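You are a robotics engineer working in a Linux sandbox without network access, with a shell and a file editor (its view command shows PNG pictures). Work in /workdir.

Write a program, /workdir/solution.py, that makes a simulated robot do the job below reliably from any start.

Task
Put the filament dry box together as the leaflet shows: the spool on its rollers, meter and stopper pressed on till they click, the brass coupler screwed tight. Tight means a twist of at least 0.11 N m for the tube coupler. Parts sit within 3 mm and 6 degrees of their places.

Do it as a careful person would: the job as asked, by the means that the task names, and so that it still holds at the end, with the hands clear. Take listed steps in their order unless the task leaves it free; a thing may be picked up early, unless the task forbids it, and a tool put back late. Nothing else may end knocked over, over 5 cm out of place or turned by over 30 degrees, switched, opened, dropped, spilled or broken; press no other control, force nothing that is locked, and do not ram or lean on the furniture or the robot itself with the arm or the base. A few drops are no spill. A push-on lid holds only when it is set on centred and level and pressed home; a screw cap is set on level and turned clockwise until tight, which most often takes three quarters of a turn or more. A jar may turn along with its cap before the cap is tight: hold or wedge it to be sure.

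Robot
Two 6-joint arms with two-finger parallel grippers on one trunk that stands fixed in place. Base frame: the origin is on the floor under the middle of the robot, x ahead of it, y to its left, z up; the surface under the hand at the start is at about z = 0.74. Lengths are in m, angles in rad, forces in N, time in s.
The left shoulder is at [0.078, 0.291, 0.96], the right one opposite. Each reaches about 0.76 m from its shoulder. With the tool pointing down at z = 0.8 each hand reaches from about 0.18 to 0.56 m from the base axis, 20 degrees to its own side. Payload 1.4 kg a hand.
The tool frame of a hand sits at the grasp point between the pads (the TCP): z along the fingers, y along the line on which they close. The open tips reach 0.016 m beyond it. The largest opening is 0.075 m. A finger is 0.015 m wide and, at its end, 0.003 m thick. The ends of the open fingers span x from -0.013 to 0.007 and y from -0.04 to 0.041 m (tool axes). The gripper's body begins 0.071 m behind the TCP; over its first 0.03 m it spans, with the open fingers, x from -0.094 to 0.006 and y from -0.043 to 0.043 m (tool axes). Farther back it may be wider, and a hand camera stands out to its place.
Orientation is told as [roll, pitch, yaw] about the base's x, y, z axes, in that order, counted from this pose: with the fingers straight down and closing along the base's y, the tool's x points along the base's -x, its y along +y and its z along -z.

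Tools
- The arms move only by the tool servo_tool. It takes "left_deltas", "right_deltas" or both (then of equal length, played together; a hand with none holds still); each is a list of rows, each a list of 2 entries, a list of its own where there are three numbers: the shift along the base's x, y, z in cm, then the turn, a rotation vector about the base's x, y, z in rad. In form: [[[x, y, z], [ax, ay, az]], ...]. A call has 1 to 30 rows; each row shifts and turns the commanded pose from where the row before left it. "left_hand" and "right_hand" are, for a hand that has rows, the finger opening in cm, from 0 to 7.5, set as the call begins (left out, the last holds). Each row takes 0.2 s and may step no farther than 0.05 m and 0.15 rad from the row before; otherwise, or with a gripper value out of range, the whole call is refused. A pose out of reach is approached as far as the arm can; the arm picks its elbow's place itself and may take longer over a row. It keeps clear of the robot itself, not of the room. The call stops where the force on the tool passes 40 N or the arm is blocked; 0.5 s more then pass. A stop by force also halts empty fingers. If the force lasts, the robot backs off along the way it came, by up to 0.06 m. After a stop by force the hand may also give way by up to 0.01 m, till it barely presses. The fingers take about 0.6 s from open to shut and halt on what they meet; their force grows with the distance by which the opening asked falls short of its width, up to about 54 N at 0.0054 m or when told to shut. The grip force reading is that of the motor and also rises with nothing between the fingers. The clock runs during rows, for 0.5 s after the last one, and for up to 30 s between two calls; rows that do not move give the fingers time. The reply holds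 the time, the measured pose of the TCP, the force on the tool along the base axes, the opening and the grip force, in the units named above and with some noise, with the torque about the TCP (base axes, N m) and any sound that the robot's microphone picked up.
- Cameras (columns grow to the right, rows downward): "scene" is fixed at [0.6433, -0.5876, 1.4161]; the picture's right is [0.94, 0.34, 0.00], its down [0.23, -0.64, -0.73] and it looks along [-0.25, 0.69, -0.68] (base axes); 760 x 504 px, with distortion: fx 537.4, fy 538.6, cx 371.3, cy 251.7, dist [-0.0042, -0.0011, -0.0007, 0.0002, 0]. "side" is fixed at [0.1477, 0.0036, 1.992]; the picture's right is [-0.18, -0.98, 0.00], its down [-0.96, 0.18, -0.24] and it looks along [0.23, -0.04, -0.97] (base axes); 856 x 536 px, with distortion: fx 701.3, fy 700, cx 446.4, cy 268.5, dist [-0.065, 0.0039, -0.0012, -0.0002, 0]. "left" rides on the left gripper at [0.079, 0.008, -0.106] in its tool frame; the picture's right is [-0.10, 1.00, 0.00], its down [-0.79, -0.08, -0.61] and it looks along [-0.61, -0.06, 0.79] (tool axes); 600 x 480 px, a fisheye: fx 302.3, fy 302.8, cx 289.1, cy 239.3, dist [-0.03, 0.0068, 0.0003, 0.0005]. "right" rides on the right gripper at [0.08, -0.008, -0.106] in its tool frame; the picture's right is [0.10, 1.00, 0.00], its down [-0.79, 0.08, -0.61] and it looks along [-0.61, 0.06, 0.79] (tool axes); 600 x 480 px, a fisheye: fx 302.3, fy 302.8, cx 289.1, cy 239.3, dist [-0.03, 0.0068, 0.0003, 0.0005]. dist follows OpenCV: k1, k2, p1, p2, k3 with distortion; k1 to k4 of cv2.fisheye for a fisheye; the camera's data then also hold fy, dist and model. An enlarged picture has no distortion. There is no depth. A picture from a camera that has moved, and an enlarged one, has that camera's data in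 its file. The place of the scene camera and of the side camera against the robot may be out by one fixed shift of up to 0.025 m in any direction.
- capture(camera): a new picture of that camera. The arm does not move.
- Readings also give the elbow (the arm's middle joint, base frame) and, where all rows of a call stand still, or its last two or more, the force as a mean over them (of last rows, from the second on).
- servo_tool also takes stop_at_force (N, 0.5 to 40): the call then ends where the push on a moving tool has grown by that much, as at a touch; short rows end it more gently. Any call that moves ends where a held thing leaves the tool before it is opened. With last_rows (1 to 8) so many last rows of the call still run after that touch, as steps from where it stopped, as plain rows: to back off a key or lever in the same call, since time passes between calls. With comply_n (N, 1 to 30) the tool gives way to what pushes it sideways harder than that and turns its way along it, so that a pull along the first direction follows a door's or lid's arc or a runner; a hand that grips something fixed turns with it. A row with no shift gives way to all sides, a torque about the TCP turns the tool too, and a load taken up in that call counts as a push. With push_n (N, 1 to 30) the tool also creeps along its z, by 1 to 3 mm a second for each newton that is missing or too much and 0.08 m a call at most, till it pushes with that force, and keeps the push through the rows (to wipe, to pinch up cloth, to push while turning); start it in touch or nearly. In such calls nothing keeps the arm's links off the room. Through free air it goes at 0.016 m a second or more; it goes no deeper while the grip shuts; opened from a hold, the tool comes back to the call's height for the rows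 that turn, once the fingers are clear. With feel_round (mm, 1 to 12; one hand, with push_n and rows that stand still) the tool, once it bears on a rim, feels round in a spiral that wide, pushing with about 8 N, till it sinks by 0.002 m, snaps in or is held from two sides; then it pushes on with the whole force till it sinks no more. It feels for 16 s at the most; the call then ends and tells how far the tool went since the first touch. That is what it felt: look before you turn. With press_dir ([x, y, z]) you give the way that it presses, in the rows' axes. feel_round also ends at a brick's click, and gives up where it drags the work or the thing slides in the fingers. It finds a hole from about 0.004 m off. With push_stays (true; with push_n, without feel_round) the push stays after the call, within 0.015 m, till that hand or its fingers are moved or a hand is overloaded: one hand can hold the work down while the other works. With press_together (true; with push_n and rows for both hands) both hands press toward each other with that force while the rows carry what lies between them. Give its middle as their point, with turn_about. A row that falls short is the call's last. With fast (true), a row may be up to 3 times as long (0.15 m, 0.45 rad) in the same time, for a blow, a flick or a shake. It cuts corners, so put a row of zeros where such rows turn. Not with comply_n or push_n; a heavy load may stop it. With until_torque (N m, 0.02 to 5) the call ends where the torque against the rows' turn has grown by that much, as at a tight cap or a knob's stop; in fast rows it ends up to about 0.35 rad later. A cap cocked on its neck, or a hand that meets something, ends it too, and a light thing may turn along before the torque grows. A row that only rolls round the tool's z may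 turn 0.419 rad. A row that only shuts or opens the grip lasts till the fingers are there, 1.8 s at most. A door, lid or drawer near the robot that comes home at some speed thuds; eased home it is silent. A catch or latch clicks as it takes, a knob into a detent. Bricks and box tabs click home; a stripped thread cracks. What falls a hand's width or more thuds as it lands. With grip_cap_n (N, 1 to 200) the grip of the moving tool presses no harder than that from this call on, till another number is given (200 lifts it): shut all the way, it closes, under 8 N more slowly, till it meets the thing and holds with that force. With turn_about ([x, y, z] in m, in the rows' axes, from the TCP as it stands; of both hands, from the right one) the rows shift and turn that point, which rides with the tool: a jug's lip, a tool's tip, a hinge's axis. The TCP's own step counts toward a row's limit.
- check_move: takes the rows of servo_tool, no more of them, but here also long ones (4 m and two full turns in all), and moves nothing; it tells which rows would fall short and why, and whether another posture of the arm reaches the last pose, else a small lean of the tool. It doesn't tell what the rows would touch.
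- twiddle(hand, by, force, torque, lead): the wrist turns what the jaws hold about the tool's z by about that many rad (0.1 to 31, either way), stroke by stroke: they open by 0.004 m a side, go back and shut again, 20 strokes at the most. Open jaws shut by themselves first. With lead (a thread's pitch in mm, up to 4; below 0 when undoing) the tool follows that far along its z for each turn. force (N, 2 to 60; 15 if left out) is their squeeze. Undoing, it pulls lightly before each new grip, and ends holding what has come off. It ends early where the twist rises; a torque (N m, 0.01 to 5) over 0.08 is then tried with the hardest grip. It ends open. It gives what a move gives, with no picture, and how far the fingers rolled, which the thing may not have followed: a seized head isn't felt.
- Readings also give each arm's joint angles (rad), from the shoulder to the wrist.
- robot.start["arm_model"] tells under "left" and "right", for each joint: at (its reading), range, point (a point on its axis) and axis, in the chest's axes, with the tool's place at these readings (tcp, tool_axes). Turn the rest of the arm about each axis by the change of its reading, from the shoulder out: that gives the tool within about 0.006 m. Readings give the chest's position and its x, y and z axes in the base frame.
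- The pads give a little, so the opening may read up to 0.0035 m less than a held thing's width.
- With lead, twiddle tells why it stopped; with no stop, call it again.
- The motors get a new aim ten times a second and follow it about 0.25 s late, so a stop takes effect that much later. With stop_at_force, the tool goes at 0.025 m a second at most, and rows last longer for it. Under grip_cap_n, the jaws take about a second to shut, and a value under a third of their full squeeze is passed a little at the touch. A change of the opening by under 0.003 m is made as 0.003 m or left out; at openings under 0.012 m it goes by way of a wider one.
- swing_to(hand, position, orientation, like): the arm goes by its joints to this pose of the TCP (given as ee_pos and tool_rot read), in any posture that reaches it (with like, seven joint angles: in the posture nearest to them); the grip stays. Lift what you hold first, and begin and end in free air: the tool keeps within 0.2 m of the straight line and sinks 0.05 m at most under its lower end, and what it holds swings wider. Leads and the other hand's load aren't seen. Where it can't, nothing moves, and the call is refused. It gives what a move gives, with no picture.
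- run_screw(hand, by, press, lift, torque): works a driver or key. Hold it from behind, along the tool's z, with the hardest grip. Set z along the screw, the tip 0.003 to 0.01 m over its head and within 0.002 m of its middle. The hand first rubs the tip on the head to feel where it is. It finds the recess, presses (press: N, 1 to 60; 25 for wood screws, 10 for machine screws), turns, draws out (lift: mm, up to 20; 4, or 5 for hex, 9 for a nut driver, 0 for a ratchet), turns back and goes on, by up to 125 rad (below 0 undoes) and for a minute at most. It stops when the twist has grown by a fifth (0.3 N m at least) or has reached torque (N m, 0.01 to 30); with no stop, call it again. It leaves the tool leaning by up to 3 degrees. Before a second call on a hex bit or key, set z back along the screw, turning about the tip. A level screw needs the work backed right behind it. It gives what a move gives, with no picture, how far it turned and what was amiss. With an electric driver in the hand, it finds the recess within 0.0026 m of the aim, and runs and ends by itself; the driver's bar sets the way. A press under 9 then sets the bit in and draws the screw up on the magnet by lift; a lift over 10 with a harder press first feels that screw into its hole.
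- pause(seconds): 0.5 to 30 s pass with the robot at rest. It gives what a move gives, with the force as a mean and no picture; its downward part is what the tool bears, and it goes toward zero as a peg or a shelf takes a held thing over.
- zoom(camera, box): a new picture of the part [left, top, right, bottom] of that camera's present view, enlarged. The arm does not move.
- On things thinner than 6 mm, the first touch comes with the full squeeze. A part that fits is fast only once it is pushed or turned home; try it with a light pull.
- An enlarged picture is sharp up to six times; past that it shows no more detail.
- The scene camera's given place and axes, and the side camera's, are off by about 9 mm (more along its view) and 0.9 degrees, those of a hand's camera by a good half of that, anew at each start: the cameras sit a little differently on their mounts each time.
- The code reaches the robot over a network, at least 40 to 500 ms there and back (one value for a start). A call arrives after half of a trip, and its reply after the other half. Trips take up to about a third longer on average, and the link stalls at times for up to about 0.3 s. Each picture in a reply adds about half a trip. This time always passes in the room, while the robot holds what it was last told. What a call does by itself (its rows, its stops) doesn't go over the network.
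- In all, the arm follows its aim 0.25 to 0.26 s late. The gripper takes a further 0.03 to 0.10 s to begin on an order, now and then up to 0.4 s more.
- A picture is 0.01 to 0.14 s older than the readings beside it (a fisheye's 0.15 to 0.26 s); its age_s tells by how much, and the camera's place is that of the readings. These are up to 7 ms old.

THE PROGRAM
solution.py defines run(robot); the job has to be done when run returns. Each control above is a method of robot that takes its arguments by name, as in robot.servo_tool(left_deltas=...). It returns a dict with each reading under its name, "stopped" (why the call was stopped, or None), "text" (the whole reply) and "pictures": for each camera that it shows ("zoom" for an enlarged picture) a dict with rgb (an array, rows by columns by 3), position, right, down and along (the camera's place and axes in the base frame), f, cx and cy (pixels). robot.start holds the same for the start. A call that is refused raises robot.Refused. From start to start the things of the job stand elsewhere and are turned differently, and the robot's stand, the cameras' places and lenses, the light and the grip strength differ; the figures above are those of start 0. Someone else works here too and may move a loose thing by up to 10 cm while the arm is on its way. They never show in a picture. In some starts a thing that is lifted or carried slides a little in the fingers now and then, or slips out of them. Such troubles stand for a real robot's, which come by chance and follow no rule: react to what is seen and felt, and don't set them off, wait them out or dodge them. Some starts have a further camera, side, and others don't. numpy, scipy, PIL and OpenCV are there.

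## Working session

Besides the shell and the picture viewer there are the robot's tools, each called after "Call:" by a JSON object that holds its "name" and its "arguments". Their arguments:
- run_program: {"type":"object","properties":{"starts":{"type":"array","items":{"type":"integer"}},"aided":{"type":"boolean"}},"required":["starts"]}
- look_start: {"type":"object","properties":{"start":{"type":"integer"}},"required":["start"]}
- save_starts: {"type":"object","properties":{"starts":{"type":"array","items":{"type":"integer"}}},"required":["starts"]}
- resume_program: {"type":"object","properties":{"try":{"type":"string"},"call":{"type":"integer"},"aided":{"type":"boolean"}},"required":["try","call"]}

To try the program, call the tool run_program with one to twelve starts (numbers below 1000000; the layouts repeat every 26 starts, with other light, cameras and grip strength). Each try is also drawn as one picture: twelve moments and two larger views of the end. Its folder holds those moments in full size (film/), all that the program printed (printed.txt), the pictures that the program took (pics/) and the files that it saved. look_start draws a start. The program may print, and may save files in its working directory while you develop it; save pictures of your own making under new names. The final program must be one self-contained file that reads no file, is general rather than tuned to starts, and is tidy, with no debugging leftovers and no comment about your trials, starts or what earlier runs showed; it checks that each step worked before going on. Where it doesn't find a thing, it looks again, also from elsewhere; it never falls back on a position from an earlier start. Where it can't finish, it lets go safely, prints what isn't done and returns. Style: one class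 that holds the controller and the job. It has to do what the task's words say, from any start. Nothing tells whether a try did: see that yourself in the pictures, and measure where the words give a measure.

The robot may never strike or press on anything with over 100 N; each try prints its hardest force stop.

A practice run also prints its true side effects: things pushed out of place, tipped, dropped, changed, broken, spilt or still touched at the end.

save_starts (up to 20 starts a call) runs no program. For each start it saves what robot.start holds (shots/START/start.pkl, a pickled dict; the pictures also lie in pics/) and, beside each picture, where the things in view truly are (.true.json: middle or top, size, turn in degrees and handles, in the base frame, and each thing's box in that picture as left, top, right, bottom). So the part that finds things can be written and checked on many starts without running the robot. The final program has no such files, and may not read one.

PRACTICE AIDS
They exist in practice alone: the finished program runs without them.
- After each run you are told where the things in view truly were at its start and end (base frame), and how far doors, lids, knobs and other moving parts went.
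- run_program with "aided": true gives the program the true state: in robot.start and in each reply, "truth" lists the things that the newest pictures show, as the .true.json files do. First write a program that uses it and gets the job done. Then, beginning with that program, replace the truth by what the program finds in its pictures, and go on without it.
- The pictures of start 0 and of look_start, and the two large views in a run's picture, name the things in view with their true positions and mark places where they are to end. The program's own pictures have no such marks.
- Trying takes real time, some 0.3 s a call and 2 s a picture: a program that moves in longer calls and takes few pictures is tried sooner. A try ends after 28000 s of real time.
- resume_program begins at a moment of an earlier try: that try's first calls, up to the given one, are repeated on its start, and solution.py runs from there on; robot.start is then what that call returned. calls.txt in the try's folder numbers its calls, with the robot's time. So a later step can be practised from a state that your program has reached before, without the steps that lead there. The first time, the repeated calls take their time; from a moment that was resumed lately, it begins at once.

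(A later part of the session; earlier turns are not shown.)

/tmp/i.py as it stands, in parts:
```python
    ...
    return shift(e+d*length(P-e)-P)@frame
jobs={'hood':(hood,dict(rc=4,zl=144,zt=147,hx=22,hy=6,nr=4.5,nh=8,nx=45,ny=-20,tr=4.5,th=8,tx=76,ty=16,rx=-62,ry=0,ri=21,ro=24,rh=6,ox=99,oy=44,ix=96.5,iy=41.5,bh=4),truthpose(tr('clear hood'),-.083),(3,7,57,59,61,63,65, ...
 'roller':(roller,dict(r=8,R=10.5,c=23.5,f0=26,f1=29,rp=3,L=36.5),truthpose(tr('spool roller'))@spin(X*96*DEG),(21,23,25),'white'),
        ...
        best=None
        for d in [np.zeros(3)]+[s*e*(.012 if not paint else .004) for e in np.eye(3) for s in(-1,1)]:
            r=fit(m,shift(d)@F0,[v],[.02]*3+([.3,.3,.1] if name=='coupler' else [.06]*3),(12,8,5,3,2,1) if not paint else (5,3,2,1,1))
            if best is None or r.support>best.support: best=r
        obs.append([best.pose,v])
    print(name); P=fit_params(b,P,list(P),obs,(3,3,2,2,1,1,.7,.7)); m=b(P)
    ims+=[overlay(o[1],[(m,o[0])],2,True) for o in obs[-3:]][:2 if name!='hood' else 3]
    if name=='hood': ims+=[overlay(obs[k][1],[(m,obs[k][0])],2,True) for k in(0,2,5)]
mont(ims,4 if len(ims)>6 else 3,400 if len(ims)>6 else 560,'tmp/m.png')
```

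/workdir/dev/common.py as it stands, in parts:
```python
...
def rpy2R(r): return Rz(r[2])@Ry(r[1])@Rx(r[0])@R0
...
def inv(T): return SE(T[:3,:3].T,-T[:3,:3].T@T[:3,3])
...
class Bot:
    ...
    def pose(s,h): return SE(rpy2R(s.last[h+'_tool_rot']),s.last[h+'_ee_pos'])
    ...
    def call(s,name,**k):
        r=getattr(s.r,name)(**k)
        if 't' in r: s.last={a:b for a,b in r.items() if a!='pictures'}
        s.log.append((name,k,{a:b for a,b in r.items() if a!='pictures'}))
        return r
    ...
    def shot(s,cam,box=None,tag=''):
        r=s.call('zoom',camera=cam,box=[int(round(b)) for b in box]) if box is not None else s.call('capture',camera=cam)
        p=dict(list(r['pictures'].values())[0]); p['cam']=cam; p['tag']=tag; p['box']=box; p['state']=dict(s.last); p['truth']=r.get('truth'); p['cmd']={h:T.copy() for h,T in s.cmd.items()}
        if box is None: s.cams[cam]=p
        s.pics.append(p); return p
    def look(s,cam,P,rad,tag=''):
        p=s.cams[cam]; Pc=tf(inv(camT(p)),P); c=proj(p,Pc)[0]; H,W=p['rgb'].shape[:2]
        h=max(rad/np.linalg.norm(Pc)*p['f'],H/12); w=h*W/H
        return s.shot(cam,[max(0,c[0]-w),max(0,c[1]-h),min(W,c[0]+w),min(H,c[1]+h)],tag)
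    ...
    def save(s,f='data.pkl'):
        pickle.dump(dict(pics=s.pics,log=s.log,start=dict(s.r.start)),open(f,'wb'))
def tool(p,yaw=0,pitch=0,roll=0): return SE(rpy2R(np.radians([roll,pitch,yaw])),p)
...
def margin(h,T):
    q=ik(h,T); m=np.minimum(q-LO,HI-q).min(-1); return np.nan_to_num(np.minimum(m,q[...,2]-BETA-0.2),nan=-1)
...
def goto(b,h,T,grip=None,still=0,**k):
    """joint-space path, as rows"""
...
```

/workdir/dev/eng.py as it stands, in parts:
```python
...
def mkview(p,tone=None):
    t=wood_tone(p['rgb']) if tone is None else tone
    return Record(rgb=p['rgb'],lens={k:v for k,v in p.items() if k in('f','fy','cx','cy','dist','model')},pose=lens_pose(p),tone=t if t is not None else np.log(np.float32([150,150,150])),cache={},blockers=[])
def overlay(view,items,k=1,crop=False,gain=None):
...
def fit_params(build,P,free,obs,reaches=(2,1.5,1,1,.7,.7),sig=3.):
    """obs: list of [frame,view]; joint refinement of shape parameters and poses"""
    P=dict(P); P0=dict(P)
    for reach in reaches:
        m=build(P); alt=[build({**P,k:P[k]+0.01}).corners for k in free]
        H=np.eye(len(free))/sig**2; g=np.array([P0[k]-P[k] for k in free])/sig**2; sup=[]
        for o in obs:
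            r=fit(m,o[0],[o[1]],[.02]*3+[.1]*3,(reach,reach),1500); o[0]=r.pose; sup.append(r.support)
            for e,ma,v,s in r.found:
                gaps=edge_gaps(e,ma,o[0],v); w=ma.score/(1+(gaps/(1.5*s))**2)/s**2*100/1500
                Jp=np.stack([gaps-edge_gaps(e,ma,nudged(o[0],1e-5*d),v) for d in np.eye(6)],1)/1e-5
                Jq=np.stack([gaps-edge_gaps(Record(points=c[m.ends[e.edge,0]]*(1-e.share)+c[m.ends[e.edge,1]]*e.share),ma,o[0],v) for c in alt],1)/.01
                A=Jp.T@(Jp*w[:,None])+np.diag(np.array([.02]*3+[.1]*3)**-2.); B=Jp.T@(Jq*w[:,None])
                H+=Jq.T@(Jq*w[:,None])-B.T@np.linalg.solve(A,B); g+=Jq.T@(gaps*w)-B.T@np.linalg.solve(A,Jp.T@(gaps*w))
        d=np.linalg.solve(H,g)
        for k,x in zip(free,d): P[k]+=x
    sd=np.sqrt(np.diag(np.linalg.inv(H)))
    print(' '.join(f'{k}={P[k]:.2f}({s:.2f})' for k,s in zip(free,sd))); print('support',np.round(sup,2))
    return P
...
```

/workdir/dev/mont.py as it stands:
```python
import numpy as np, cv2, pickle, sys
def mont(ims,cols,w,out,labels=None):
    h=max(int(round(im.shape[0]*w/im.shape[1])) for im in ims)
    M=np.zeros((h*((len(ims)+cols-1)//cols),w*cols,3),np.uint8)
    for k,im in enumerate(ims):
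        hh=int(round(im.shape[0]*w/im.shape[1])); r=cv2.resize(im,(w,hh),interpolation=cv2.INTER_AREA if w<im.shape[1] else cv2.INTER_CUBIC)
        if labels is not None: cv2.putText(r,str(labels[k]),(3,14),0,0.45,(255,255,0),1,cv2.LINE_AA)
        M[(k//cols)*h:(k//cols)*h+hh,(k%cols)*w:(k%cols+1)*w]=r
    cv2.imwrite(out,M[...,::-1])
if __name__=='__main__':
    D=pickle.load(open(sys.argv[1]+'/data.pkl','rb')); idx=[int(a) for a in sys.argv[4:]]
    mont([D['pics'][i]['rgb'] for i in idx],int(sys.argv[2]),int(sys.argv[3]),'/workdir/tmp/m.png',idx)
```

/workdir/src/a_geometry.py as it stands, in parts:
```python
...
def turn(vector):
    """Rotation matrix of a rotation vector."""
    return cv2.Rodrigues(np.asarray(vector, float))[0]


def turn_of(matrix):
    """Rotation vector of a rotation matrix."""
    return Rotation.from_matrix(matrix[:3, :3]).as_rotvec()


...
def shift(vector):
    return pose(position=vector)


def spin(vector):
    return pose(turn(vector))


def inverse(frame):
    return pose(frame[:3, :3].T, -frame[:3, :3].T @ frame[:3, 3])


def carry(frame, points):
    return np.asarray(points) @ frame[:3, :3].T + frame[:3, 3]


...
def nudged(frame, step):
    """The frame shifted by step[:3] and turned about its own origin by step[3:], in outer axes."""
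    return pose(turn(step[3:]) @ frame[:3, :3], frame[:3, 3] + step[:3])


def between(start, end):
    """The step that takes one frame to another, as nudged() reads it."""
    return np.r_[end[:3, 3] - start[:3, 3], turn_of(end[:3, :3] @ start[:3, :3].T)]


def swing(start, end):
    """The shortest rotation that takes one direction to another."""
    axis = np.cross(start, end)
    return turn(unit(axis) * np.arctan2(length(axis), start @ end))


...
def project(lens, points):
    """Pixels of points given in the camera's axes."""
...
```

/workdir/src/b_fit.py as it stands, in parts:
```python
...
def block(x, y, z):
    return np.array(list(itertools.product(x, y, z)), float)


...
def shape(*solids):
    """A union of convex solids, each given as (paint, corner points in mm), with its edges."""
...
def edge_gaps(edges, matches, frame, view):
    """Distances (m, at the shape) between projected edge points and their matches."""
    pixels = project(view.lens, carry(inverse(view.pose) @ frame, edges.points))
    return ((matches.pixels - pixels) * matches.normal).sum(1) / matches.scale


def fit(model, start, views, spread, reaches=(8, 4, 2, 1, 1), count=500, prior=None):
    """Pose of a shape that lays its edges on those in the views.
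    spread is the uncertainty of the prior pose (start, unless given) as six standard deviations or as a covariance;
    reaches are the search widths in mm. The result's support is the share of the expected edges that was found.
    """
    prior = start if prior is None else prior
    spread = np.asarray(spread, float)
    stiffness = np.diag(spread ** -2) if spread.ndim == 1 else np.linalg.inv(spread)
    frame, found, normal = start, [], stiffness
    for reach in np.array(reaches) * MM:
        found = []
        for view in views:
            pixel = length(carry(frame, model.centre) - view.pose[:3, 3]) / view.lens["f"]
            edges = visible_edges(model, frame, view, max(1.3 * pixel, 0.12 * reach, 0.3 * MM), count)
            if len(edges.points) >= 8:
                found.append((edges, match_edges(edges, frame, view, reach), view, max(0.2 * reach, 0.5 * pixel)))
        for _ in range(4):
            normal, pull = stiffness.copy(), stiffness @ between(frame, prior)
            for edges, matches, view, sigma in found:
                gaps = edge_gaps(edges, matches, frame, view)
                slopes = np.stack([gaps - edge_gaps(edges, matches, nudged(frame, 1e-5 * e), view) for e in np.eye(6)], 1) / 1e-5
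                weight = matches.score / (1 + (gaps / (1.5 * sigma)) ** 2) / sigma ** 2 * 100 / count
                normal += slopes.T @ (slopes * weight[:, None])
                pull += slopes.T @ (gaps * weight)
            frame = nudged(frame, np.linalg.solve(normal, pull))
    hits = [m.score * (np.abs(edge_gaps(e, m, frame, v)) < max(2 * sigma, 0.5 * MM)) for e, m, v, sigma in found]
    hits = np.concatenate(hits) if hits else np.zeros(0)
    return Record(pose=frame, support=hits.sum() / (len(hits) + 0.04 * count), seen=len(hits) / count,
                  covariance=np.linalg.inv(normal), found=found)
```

View /workdir/tmp/m2.png

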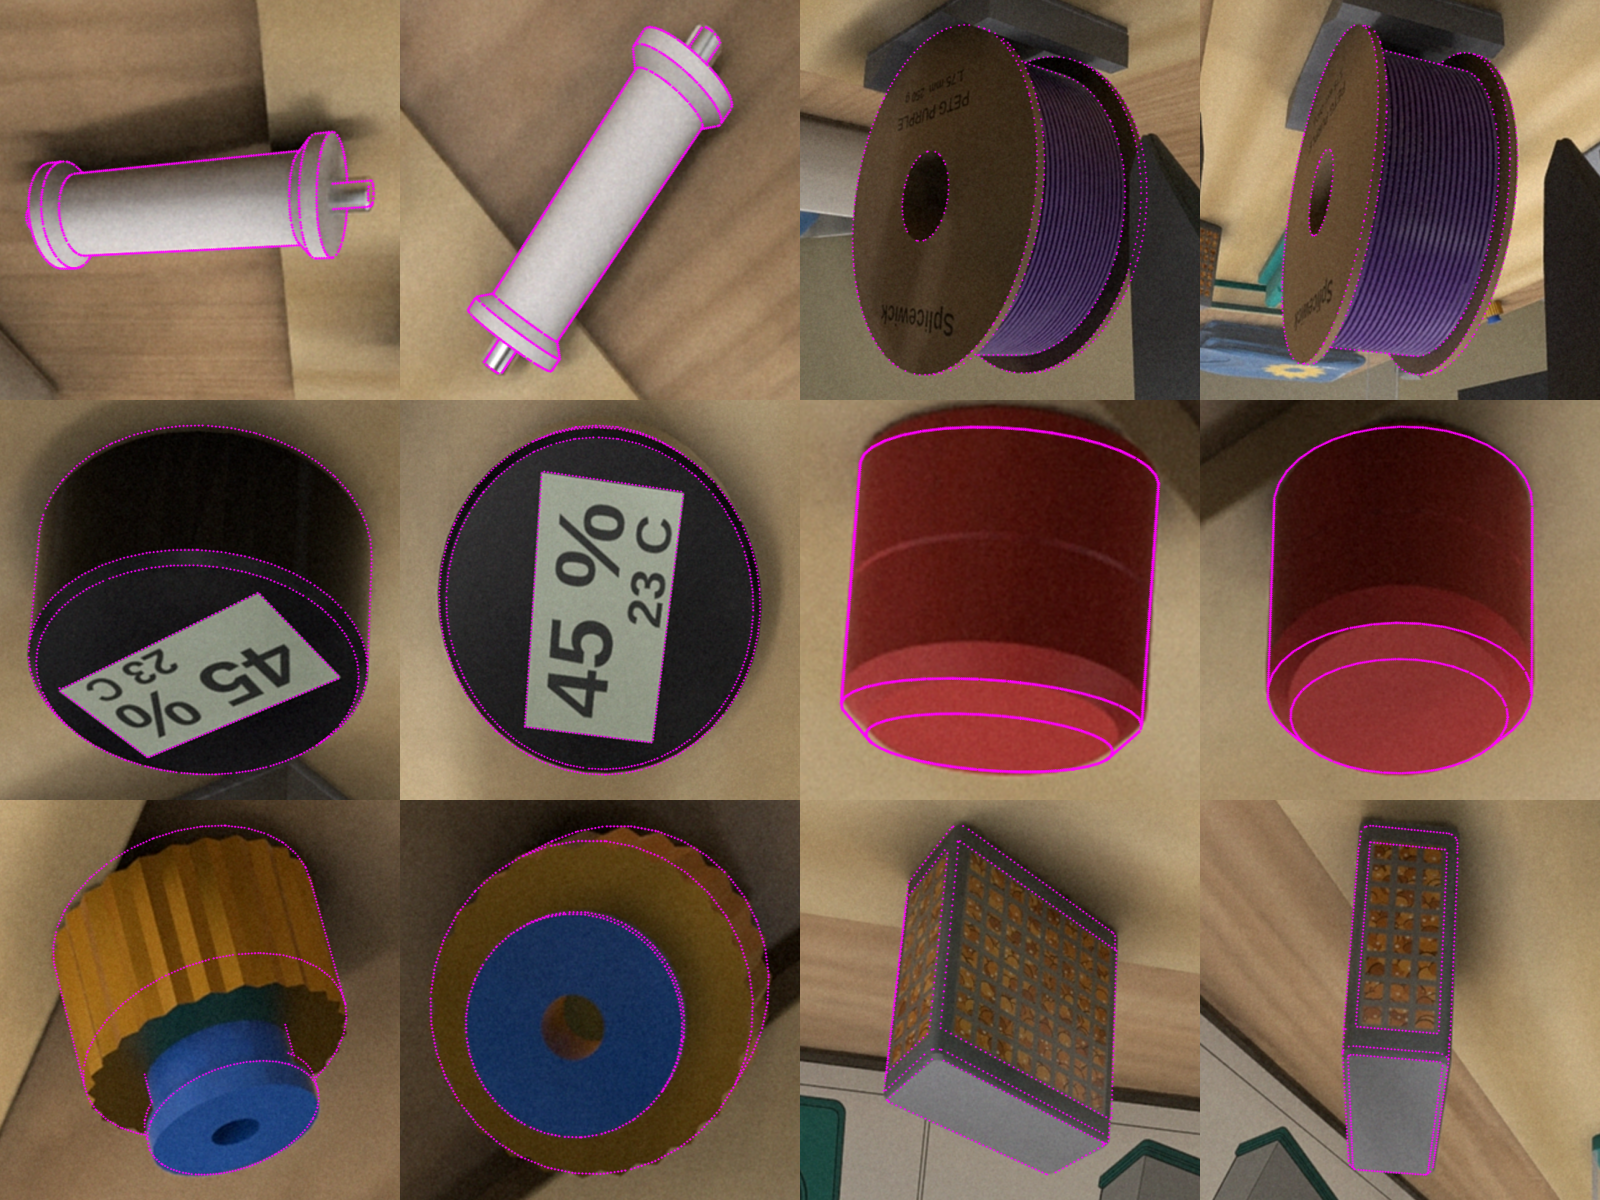

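View /workdir/tmp/m.png

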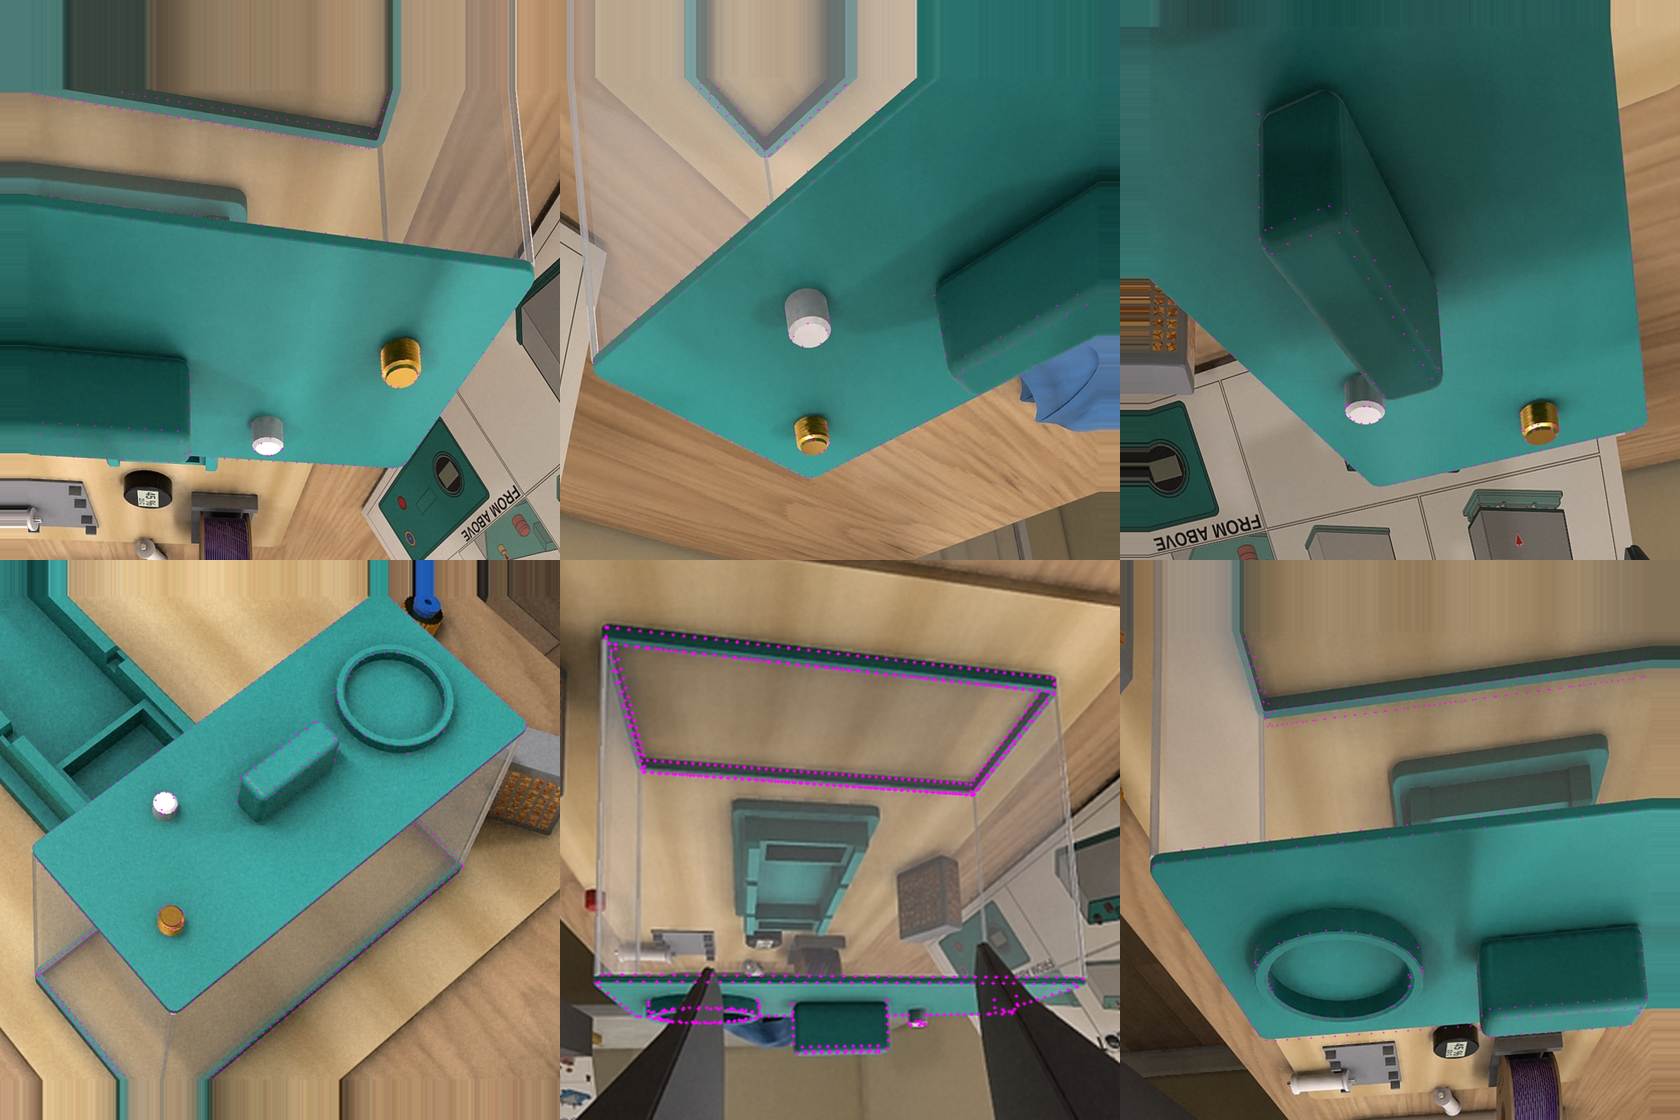

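```bash
cd /workdir; python3 - <<'E'
import re
s=open('src/b_fit.py').read()
s=s.replace("/ sigma ** 2 * 100 / count","/ sigma ** 2 * independent / count")
s=s.replace("""        found = []
        for view in views:""","""        found, independent = [], 60 * min(1.0, MM / reach)
        for view in views:""")
open('src/b_fit.py','w').write(s)
s=open('/tmp/i.py').read()
s=s.replace("zl=144,zt=147,hx=22,hy=6,nr=4.5,nh=8,nx=45,ny=-20,tr=4.5,th=8,tx=76,ty=16,rx=-62,ry=0,ri=21,ro=24,rh=6,ox=99,oy=44,ix=96.5,iy=41.5,bh=4","zl=140,zt=143,hx=22,hy=7,nr=5,nh=8,nx=46,ny=-22,tr=5,th=8,tx=76,ty=16,rx=-62,ry=0,ri=20.8,ro=24.3,rh=6.3,ox=99,oy=44,ix=96.5,iy=41.5,bh=5")
s=s.replace("else [.06]*3)","else [.02]*3)").replace("[s*e*(.012 if not paint else .004) for e in np.eye(3) for s in(-1,1)]","[s*e*k*(.012 if not paint else .004) for e in np.eye(3) for s in(-1,1) for k in (.5,1)]")
s=s.replace("r=fit(m,shift(d)@F0,","r=fit(m,shift(d)@F0@(spin(turn_of(swing(Z,turn(Z*67*DEG)@turn(Z*az)@turn(Y*19*DEG)@Z))) if name=='coupler' else np.eye(4)),").replace("        for d in [np","        for az,d in itertools.product(np.arange(6)*1.05 if name=='coupler' else [0],[np").replace("for k in (.5,1)]:","for k in (.5,1)]):")
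s=s.replace("[.3,.3,.1] if","[.1,.1,.1] if").replace("(3,3,2,2,1,1,.7,.7)","(2,1,1,1,.7,.7)").replace("mont(ims,4 if len(ims)>6 else 3,400 if len(ims)>6 else 560","mont(ims,4,300")
s=s.replace("P=fit_params(b,P,list(P)","P=fit_params(b,P,[k for k in P if k not in('zt','R','a')]")
open('/tmp/i.py','w').write(s)
E
python3 /tmp/i.py hood;  python3 /tmp/i.py stopper coupler
```

```text
hood
rc=3.86(0.33) zl=140.41(0.07) hx=21.73(0.11) hy=6.73(0.07) nr=4.88(0.08) nh=8.27(0.13) nx=46.08(0.16) ny=-22.12(0.13) tr=5.01(0.10) th=8.10(0.17) tx=76.11(0.17) ty=16.00(0.15) rx=-62.05(0.10) ry=-0.06(0.10) ri=20.80(0.09) ro=24.27(0.10) rh=6.33(0.12) ox=98.29(0.26) oy=44.04(0.17) ix=96.61(0.30) iy=41.06(0.17) bh=6.06(0.20)
support [0.47 0.59 0.43 0.4  0.7  0.5  0.35 0.53 0.44 0.46 0.57]
stopper
h=15.30(0.11) cz=1.54(0.04) cr=1.49(0.03)
support [0.6  0.57 0.64]
coupler
hb=11.60(0.09) r0=5.82(0.43) r1=6.89(0.04) h1=16.00(0.60)
support [0.46 0.51 0.55]
```

View /workdir/tmp/m.png

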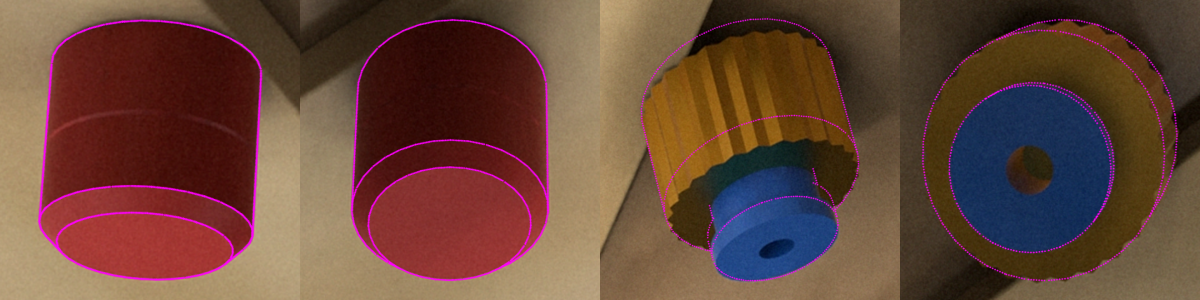

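```bash
cd /workdir
cat > solution.py <<'E'
import sys; sys.path.insert(0,'/workdir/dev')
from common import *
def run(robot):
    b=Bot(robot)
    for h,o,s in(('right','left',1),('left','right',-1)):
        for g in(.075,.05,.03,.0):
            b.call('servo_tool',**{h+'_deltas':[[[0,0,0],[0,0,0]]]*5,h+'_hand':g*100}); b.shot(h,tag=f'own{g}'); b.shot(h,[190,160,390,360],tag=f'ownz{g}')
        b.call('servo_tool',**{h+'_deltas':[[[0,0,0],[0,0,0]]]*5,h+'_hand':7.5})
    goto(b,'left',tool([0.33,0.3,0.98])); goto(b,'right',tool([0.33,-0.3,0.98]))
    goto(b,'left',tool([0.3,0.12,1.06],-90,-45)); b.shot('left')
    for yaw,pitch in((0,0),(45,0),(90,0),(135,0),(-45,0),(0,-30)):
        T=tool([0.33,-0.12,0.98],yaw,pitch)
        if margin('right',T)<0.02: print('skip',yaw); continue
        goto(b,'right',T,still=2); b.shot('left',tag=f'y{yaw}'); 
        for cam in('scene','side'): b.look(cam,T[:3,3]+[0,0,.08],.16,f'y{yaw}')
    b.save()
E
```

```text
(no output)
```

Call:
{"name": "run_program", "arguments": {"starts": [19]}}

```text
start 19: the program ran to its end; ended at 52 s after 55 calls; force stops 0; side effects: none; picture: runs/007_start19/film.png
truly, at the start (base frame, m): roller base middle [0.385, -0.014, 0.76], turned -76.0 degrees; spool roller middle [0.284, -0.216, 0.759], turned -90.0 degrees; desiccant cartridge middle [0.5, 0.052, 0.775], turned 99.0 degrees; spool roller middle [0.284, -0.276, 0.759], turned -90.0 degrees; desiccant cartridge middle [0.483, -0.123, 0.775], turned -1.0 degrees; sample spool middle [0.366, -0.37, 0.8], turned -90.0 degrees; clear hood middle [0.385, 0.155, 0.829], turned 0.0 degrees; humidity meter middle [0.205, -0.308, 0.753], turned 30.0 degrees; outlet stopper middle [0.366, 0.233, 0.754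], turned -3.0 degrees; tube coupler middle [0.314, 0.242, 0.753], turned 152.0 degrees; folded blue t-shirt middle [0.355, 0.395, 0.771], turned -89.0 degrees; folded blue t-shirt middle [0.365, 0.399, 0.75], turned -91.0 degrees; dry box kit board middle [0.36, -0.05, 0.743], turned -90.0 degrees; roller rest middle [0.284, -0.245, 0.752], turned -90.0 degrees; spool cradle middle [0.44, -0.25, 0.753], turned -90.0 degrees; dry box leaflet middle [0.683, 0.0, 0.873], turned -85.0 degrees
truly, at the end (base frame, m): roller base middle [0.385, -0.014, 0.76], turned -76.0 degrees; spool roller middle [0.284, -0.216, 0.759], turned -90.0 degrees; desiccant cartridge middle [0.5, 0.052, 0.775], turned 99.0 degrees; spool roller middle [0.284, -0.276, 0.759], turned -90.0 degrees; desiccant cartridge middle [0.483, -0.123, 0.775], turned -1.0 degrees; sample spool middle [0.366, -0.37, 0.8], turned -90.0 degrees; clear hood middle [0.385, 0.155, 0.829], turned 0.0 degrees; humidity meter middle [0.205, -0.308, 0.753], turned 30.0 degrees; outlet stopper middle [0.366, 0.233, 0.754], turned -3.0 degrees; tube coupler middle [0.314, 0.242, 0.753], turned 152.0 degrees; dry box kit board middle [0.36, -0.05, 0.743], turned -90.0 degrees; roller rest middle [0.284, -0.245, 0.752], turned -90.0 degrees; spool cradle middle [0.44, -0.25, 0.753], turned -90.0 degrees; dry box leaflet middle [0.683, 0.0, 0.873], turned -85.0 degrees; folded blue t-shirt middle [0.355, 0.395, 0.771], turned -89.0 degrees; folded blue t-shirt middle [0.365, 0.399, 0.75], turned -91.0 degrees
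```

```bash
cd /workdir; cat > /tmp/j.py <<'E'
import sys; sys.path.insert(0,'/workdir/dev')
from eng import *
D=pickle.load(open('runs/007_start19/data.pkl','rb'))
print([(i,p['cam'],p['tag']) for i,p in enumerate(D['pics'])][16:])
g=lambda im:(255*(im/255.)**.55).astype(np.uint8)
mont([g(D['pics'][i]['rgb']) for i in (0,1,5,7)],4,420,'tmp/m.png')
mont([g(D['pics'][i]['rgb']) for i in (17,19,25,23)],2,760,'tmp/m2.png')
E
python3 /tmp/j.py
```

```text
[(16, 'left', ''), (17, 'left', 'y0'), (18, 'scene', 'y0'), (19, 'side', 'y0'), (20, 'left', 'y45'), (21, 'scene', 'y45'), (22, 'side', 'y45'), (23, 'left', 'y90'), (24, 'scene', 'y90'), (25, 'side', 'y90'), (26, 'left', 'y135'), (27, 'scene', 'y135'), (28, 'side', 'y135'), (29, 'left', 'y-45'), (30, 'scene', 'y-45'), (31, 'side', 'y-45'), (32, 'left', 'y0'), (33, 'scene', 'y0'), (34, 'side', 'y0')]
```

View /workdir/tmp/m.png

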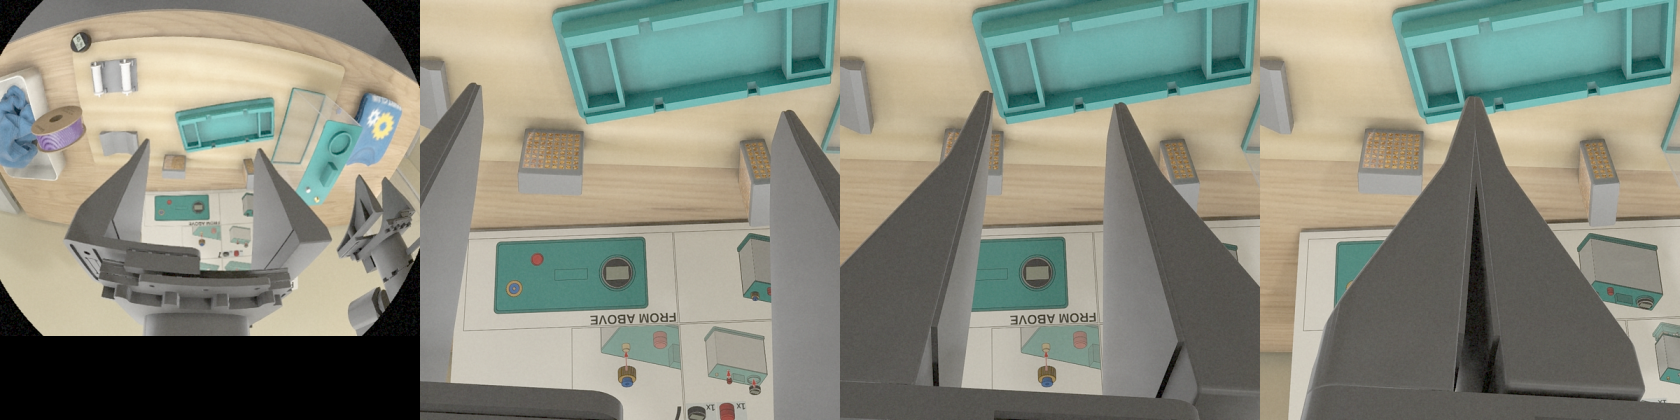

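View /workdir/tmp/m2.png

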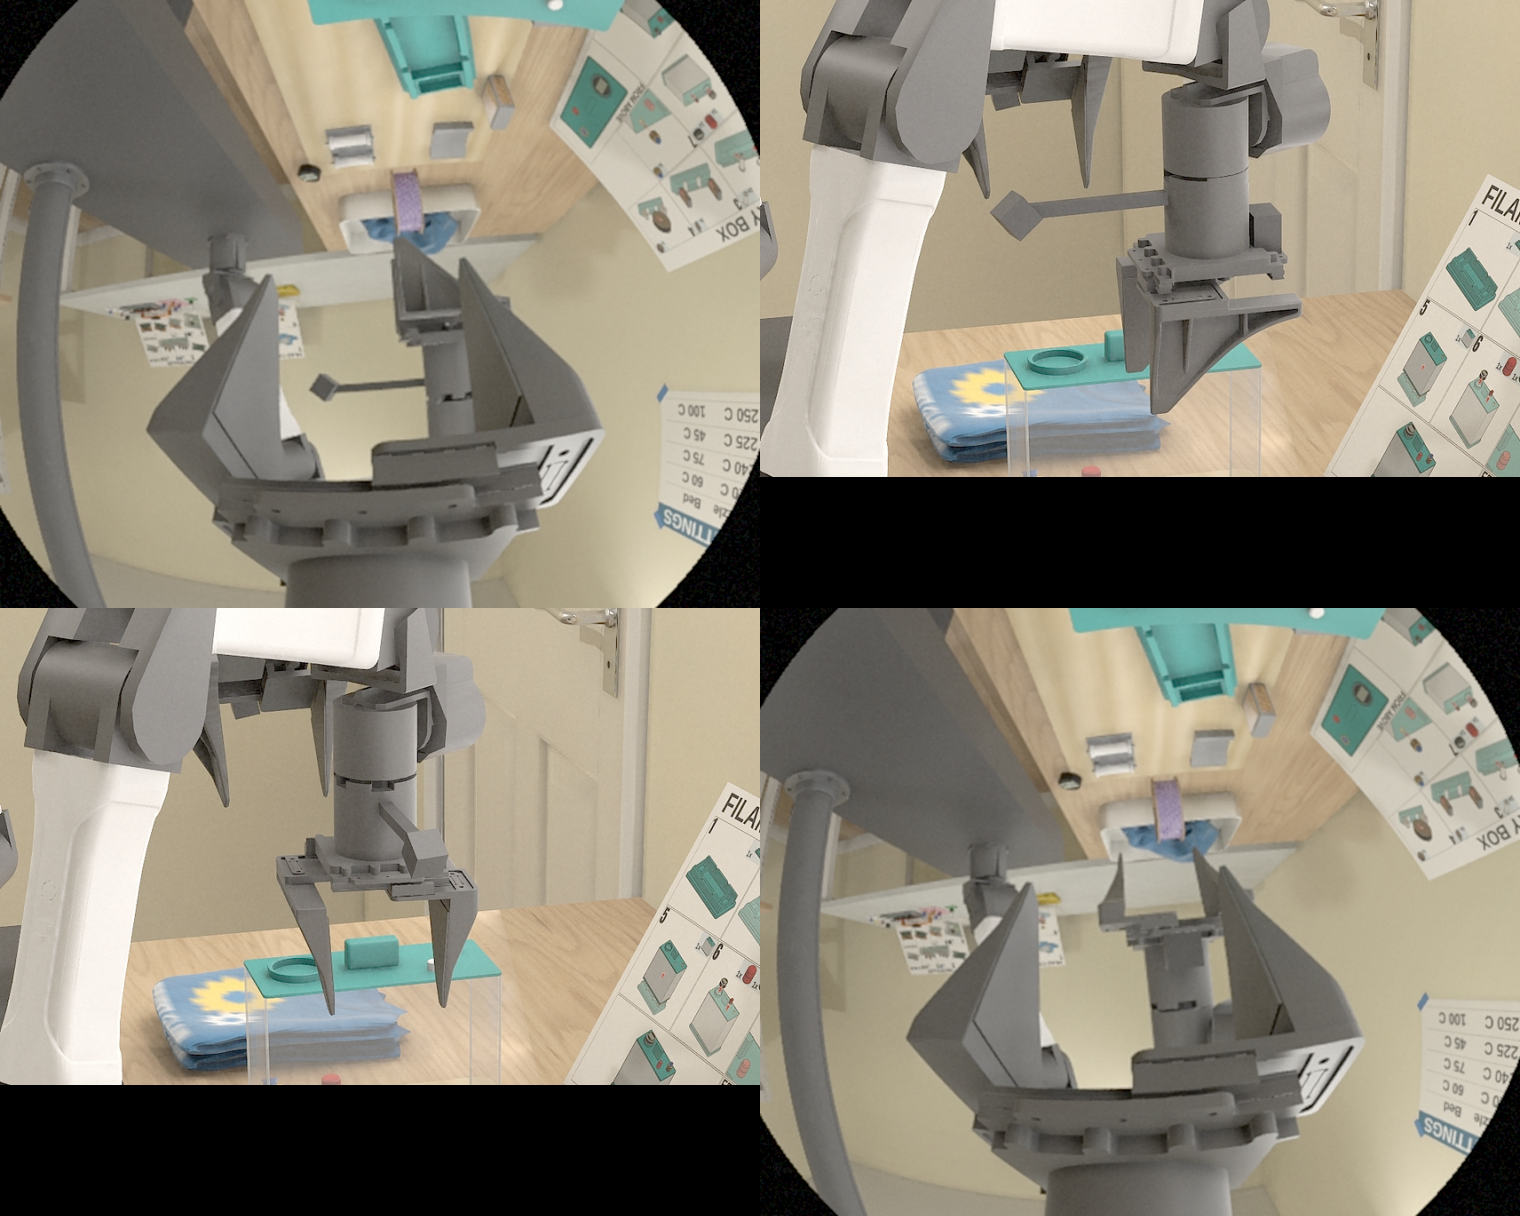

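```bash
cd /workdir; cat > /tmp/k.py <<'E'
import sys; sys.path.insert(0,'/workdir/dev')
from eng import *
import common as C
D=pickle.load(open('runs/007_start19/data.pkl','rb'))
def rect(i,fn,ur,vr,k=4):
    p=D['pics'][i]; v=mkview(p); T=pose(C.rpy2R(p['state']['right_tool_rot']),p['state']['right_ee_pos'])
    U,V=np.meshgrid(np.arange(ur[0],ur[1],1/k),np.arange(vr[0],vr[1],1/k)); P=fn(U,V)*MM
    px=project(v.lens,carry(inverse(v.pose)@T,P)).astype(np.float32); im=cv2.remap((255*(v.rgb/255.)**.6).astype(np.uint8),px,None,cv2.INTER_CUBIC)
    for u in range(ur[0],ur[1],10):
        im[:,(u-ur[0])*k]=im[:,(u-ur[0])*k]*.7+np.array([255,0,0])*.3
        if u%20==0: cv2.putText(im,str(u),((u-ur[0])*k,12),0,.4,(0,0,255))
    for u in range(vr[0],vr[1],10):
        im[(u-vr[0])*k]=im[(u-vr[0])*k]*.7+np.array([255,0,0])*.3
        if u%20==0: cv2.putText(im,str(u),(0,(u-vr[0])*k),0,.4,(0,0,255))
    return im
a=rect(19,lambda U,V:np.stack([U,0*U-40,V],-1),(-130,120),(-200,40))
b=rect(25,lambda U,V:np.stack([0*U+6,U,V],-1),(-90,90),(-200,40))
cv2.imwrite('tmp/m.png',np.concatenate([a,b],1)[...,::-1])
E
python3 /tmp/k.py
```

```text
(no output)
```

View /workdir/tmp/m.png

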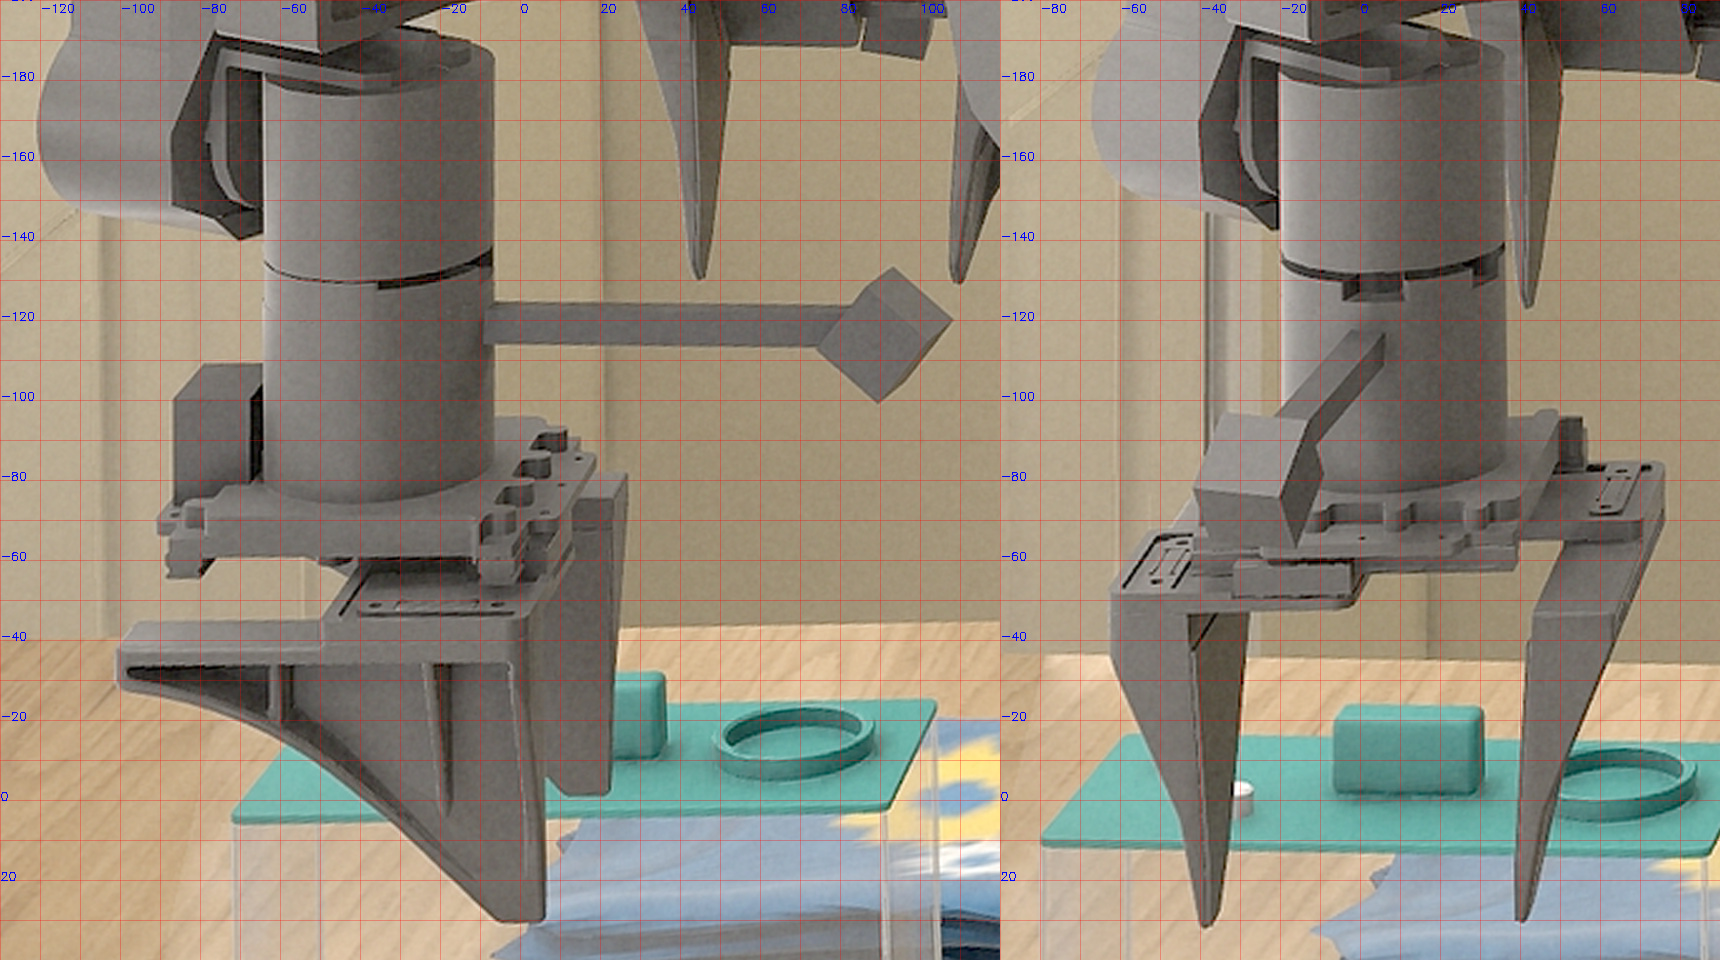

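```bash
cd /workdir; cat > /tmp/l.py <<'E'
import sys; sys.path.insert(0,'/workdir/dev')
from eng import *
import common as C
def fing(P,g):
    p=Record(**P); S=[]
    for s in(-1,1):
        sec=lambda z,xb,xf,i,o:block((xb,xf),(s*(g+i),s*(g+o)),(z,))
        t=sec(16,p.xb0,5.3,p.i0,p.o0); a=sec(14.5,p.xb0-1.4,6.5,p.ia,p.oa); b=sec(p.z1,p.xb1,p.xf1,p.i1,p.o1); c=sec(p.z2,p.xb2,p.xf2,p.i2,p.o2)
        S+=[('finger',np.r_[t,a,b]),('finger',np.r_[b,c])]
    return shape(*S)
P=dict(xb0=-6,i0=0.3,o0=2,ia=0,oa=3,z1=-10,xb1=-29,xf1=6.3,i1=1,o1=8.5,z2=-48,xb2=-64,xf2=5.5,i2=3,o2=27)
obs=[]
D=pickle.load(open('runs/007_start19/data.pkl','rb'))
def rel(p,st,h):
    v=mkview(p); v.pose=inverse(pose(C.rpy2R(st[h+'_tool_rot']),st[h+'_ee_pos']))@v.pose; return v
for p in D['pics'][:16]:
    if p['state'][p['cam']+'_opening']>0.01: obs.append([np.eye(4),rel(p,p['state'],p['cam']),p['state'][p['cam']+'_opening']*500])
n0=len(obs)
for i in range(26):
    s=pickle.load(open(f'shots/{i}/start.pkl','rb'))
    for h in('left','right'): obs.append([np.eye(4),rel(s['pictures'][h],s,h),37.5])
sp=[.005]*3+[.008]*3; free=list(P); P0=dict(P)
for it,reach in enumerate((3,2,1.5,1,1,.7,.7)):
    H=np.eye(len(free))/9; gr=np.array([P0[k]-P[k] for k in free])/9; sup=[]; cache={}
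    for o in obs:
        if o[2] not in cache: cache[o[2]]=fing(P,o[2]),[fing({**P,k:P[k]+.01},o[2]).corners for k in free]
        m,alt=cache[o[2]]
        r=fit(m,o[0],[o[1]],sp,(14,10,6,4,3) if it==0 else (reach,reach),500,prior=np.eye(4)); o[0]=r.pose; sup.append(r.support)
        for e,ma,v,s in r.found:
            gaps=edge_gaps(e,ma,o[0],v); w=ma.score/(1+(gaps/(1.5*s))**2)/s**2*60/500
            Jp=np.stack([gaps-edge_gaps(e,ma,nudged(o[0],1e-5*d),v) for d in np.eye(6)],1)/1e-5
            Jq=np.stack([gaps-edge_gaps(Record(points=c[m.ends[e.edge,0]]*(1-e.share)+c[m.ends[e.edge,1]]*e.share),ma,o[0],v) for c in alt],1)/.01
            K=np.diag(np.array(sp)**-2.); A=Jp.T@(Jp*w[:,None])+K; B=Jp.T@(Jq*w[:,None])
            H+=Jq.T@(Jq*w[:,None])-B.T@np.linalg.solve(A,B); gr+=Jq.T@(gaps*w)-B.T@np.linalg.solve(A,Jp.T@(gaps*w)+K@between(o[0],np.eye(4)))
    d=np.linalg.solve(H,gr)
    for k,x in zip(free,d): P[k]+=x
print(' '.join(f'{k}={P[k]:.2f}({s:.2f})' for k,s in zip(free,np.sqrt(np.diag(np.linalg.inv(H))))))
E=np.array([between(np.eye(4),o[0])*[1e3,1e3,1e3,57.3,57.3,57.3] for o in obs])
print(np.c_[E[:n0],sup[:n0]]); print('mean',E[n0::2].mean(0),E[n0+1::2].mean(0),'sd',E[n0:].std(0),'max',abs(E[n0:]).max(0)); print(np.round(sup[n0:],2))
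mont([overlay(obs[i][1],[(fing(P,obs[i][2]),obs[i][0])],2,True,gain=2) for i in (1,5,14,21)],4,450,'tmp/m.png')
E
python3 /tmp/l.py
```

```text
xb0=-4.13(0.20) i0=0.30(3.00) o0=2.00(3.00) ia=-0.35(0.08) oa=2.53(0.11) z1=-13.04(0.28) xb1=-30.04(0.26) xf1=6.78(0.18) i1=0.66(0.08) o1=7.51(0.12) z2=-53.69(0.25) xb2=-66.11(0.39) xf2=6.63(0.21) i2=3.25(0.11) o2=24.81(0.18)
[[ 0.319  1.245  0.32   0.213  0.25   0.132  0.499]
 [ 0.12   1.481  0.53   0.108  0.218  0.07   0.666]
 [ 0.546  1.11   0.108  0.184  0.22   0.154  0.48 ]
 [ 0.497  1.364 -0.027  0.107  0.21   0.179  0.719]
 [ 0.754  1.15  -0.243  0.194  0.281  0.134  0.46 ]
 [ 0.668  1.398 -0.276  0.121  0.253  0.149  0.683]
 [-5.42  -0.196  4.925 -0.231 -0.135 -0.095  0.473]
 [-5.712  0.007  4.909 -0.29  -0.174 -0.223  0.697]
 [-5.351 -0.184  4.752 -0.248 -0.103 -0.098  0.459]
 [-5.555  0.02   4.577 -0.333 -0.309 -0.252  0.704]
 [-5.027 -0.167  4.268 -0.235 -0.146 -0.179  0.445]
 [-5.223  0.079  4.255 -0.348 -0.229 -0.237  0.622]]
mean [ 0.344  0.19  -0.965  0.126  0.084 -0.093] [ 1.035  0.575 -0.728  0.152  0.088  0.004] sd [4.589 2.961 4.75  0.284 0.249 0.31 ] max [11.326  7.045 10.878  0.716  0.613  0.818]
[0.43 0.44 0.47 0.43 0.55 0.5  0.36 0.46 0.46 0.42 0.45 0.43 0.53 0.48 0.5  0.44 0.48 0.47 0.31 0.45 0.52 0.42 0.25 0.54 0.47 0.41 0.26 0.43 0.54 0.48 0.4  0.46 0.45
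 0.41 0.51 0.47 0.4  0.31 0.47 0.5  0.37 0.38 0.45 0.52 0.5  0.54 0.48 0.5  0.43 0.53 0.44 0.44]
```

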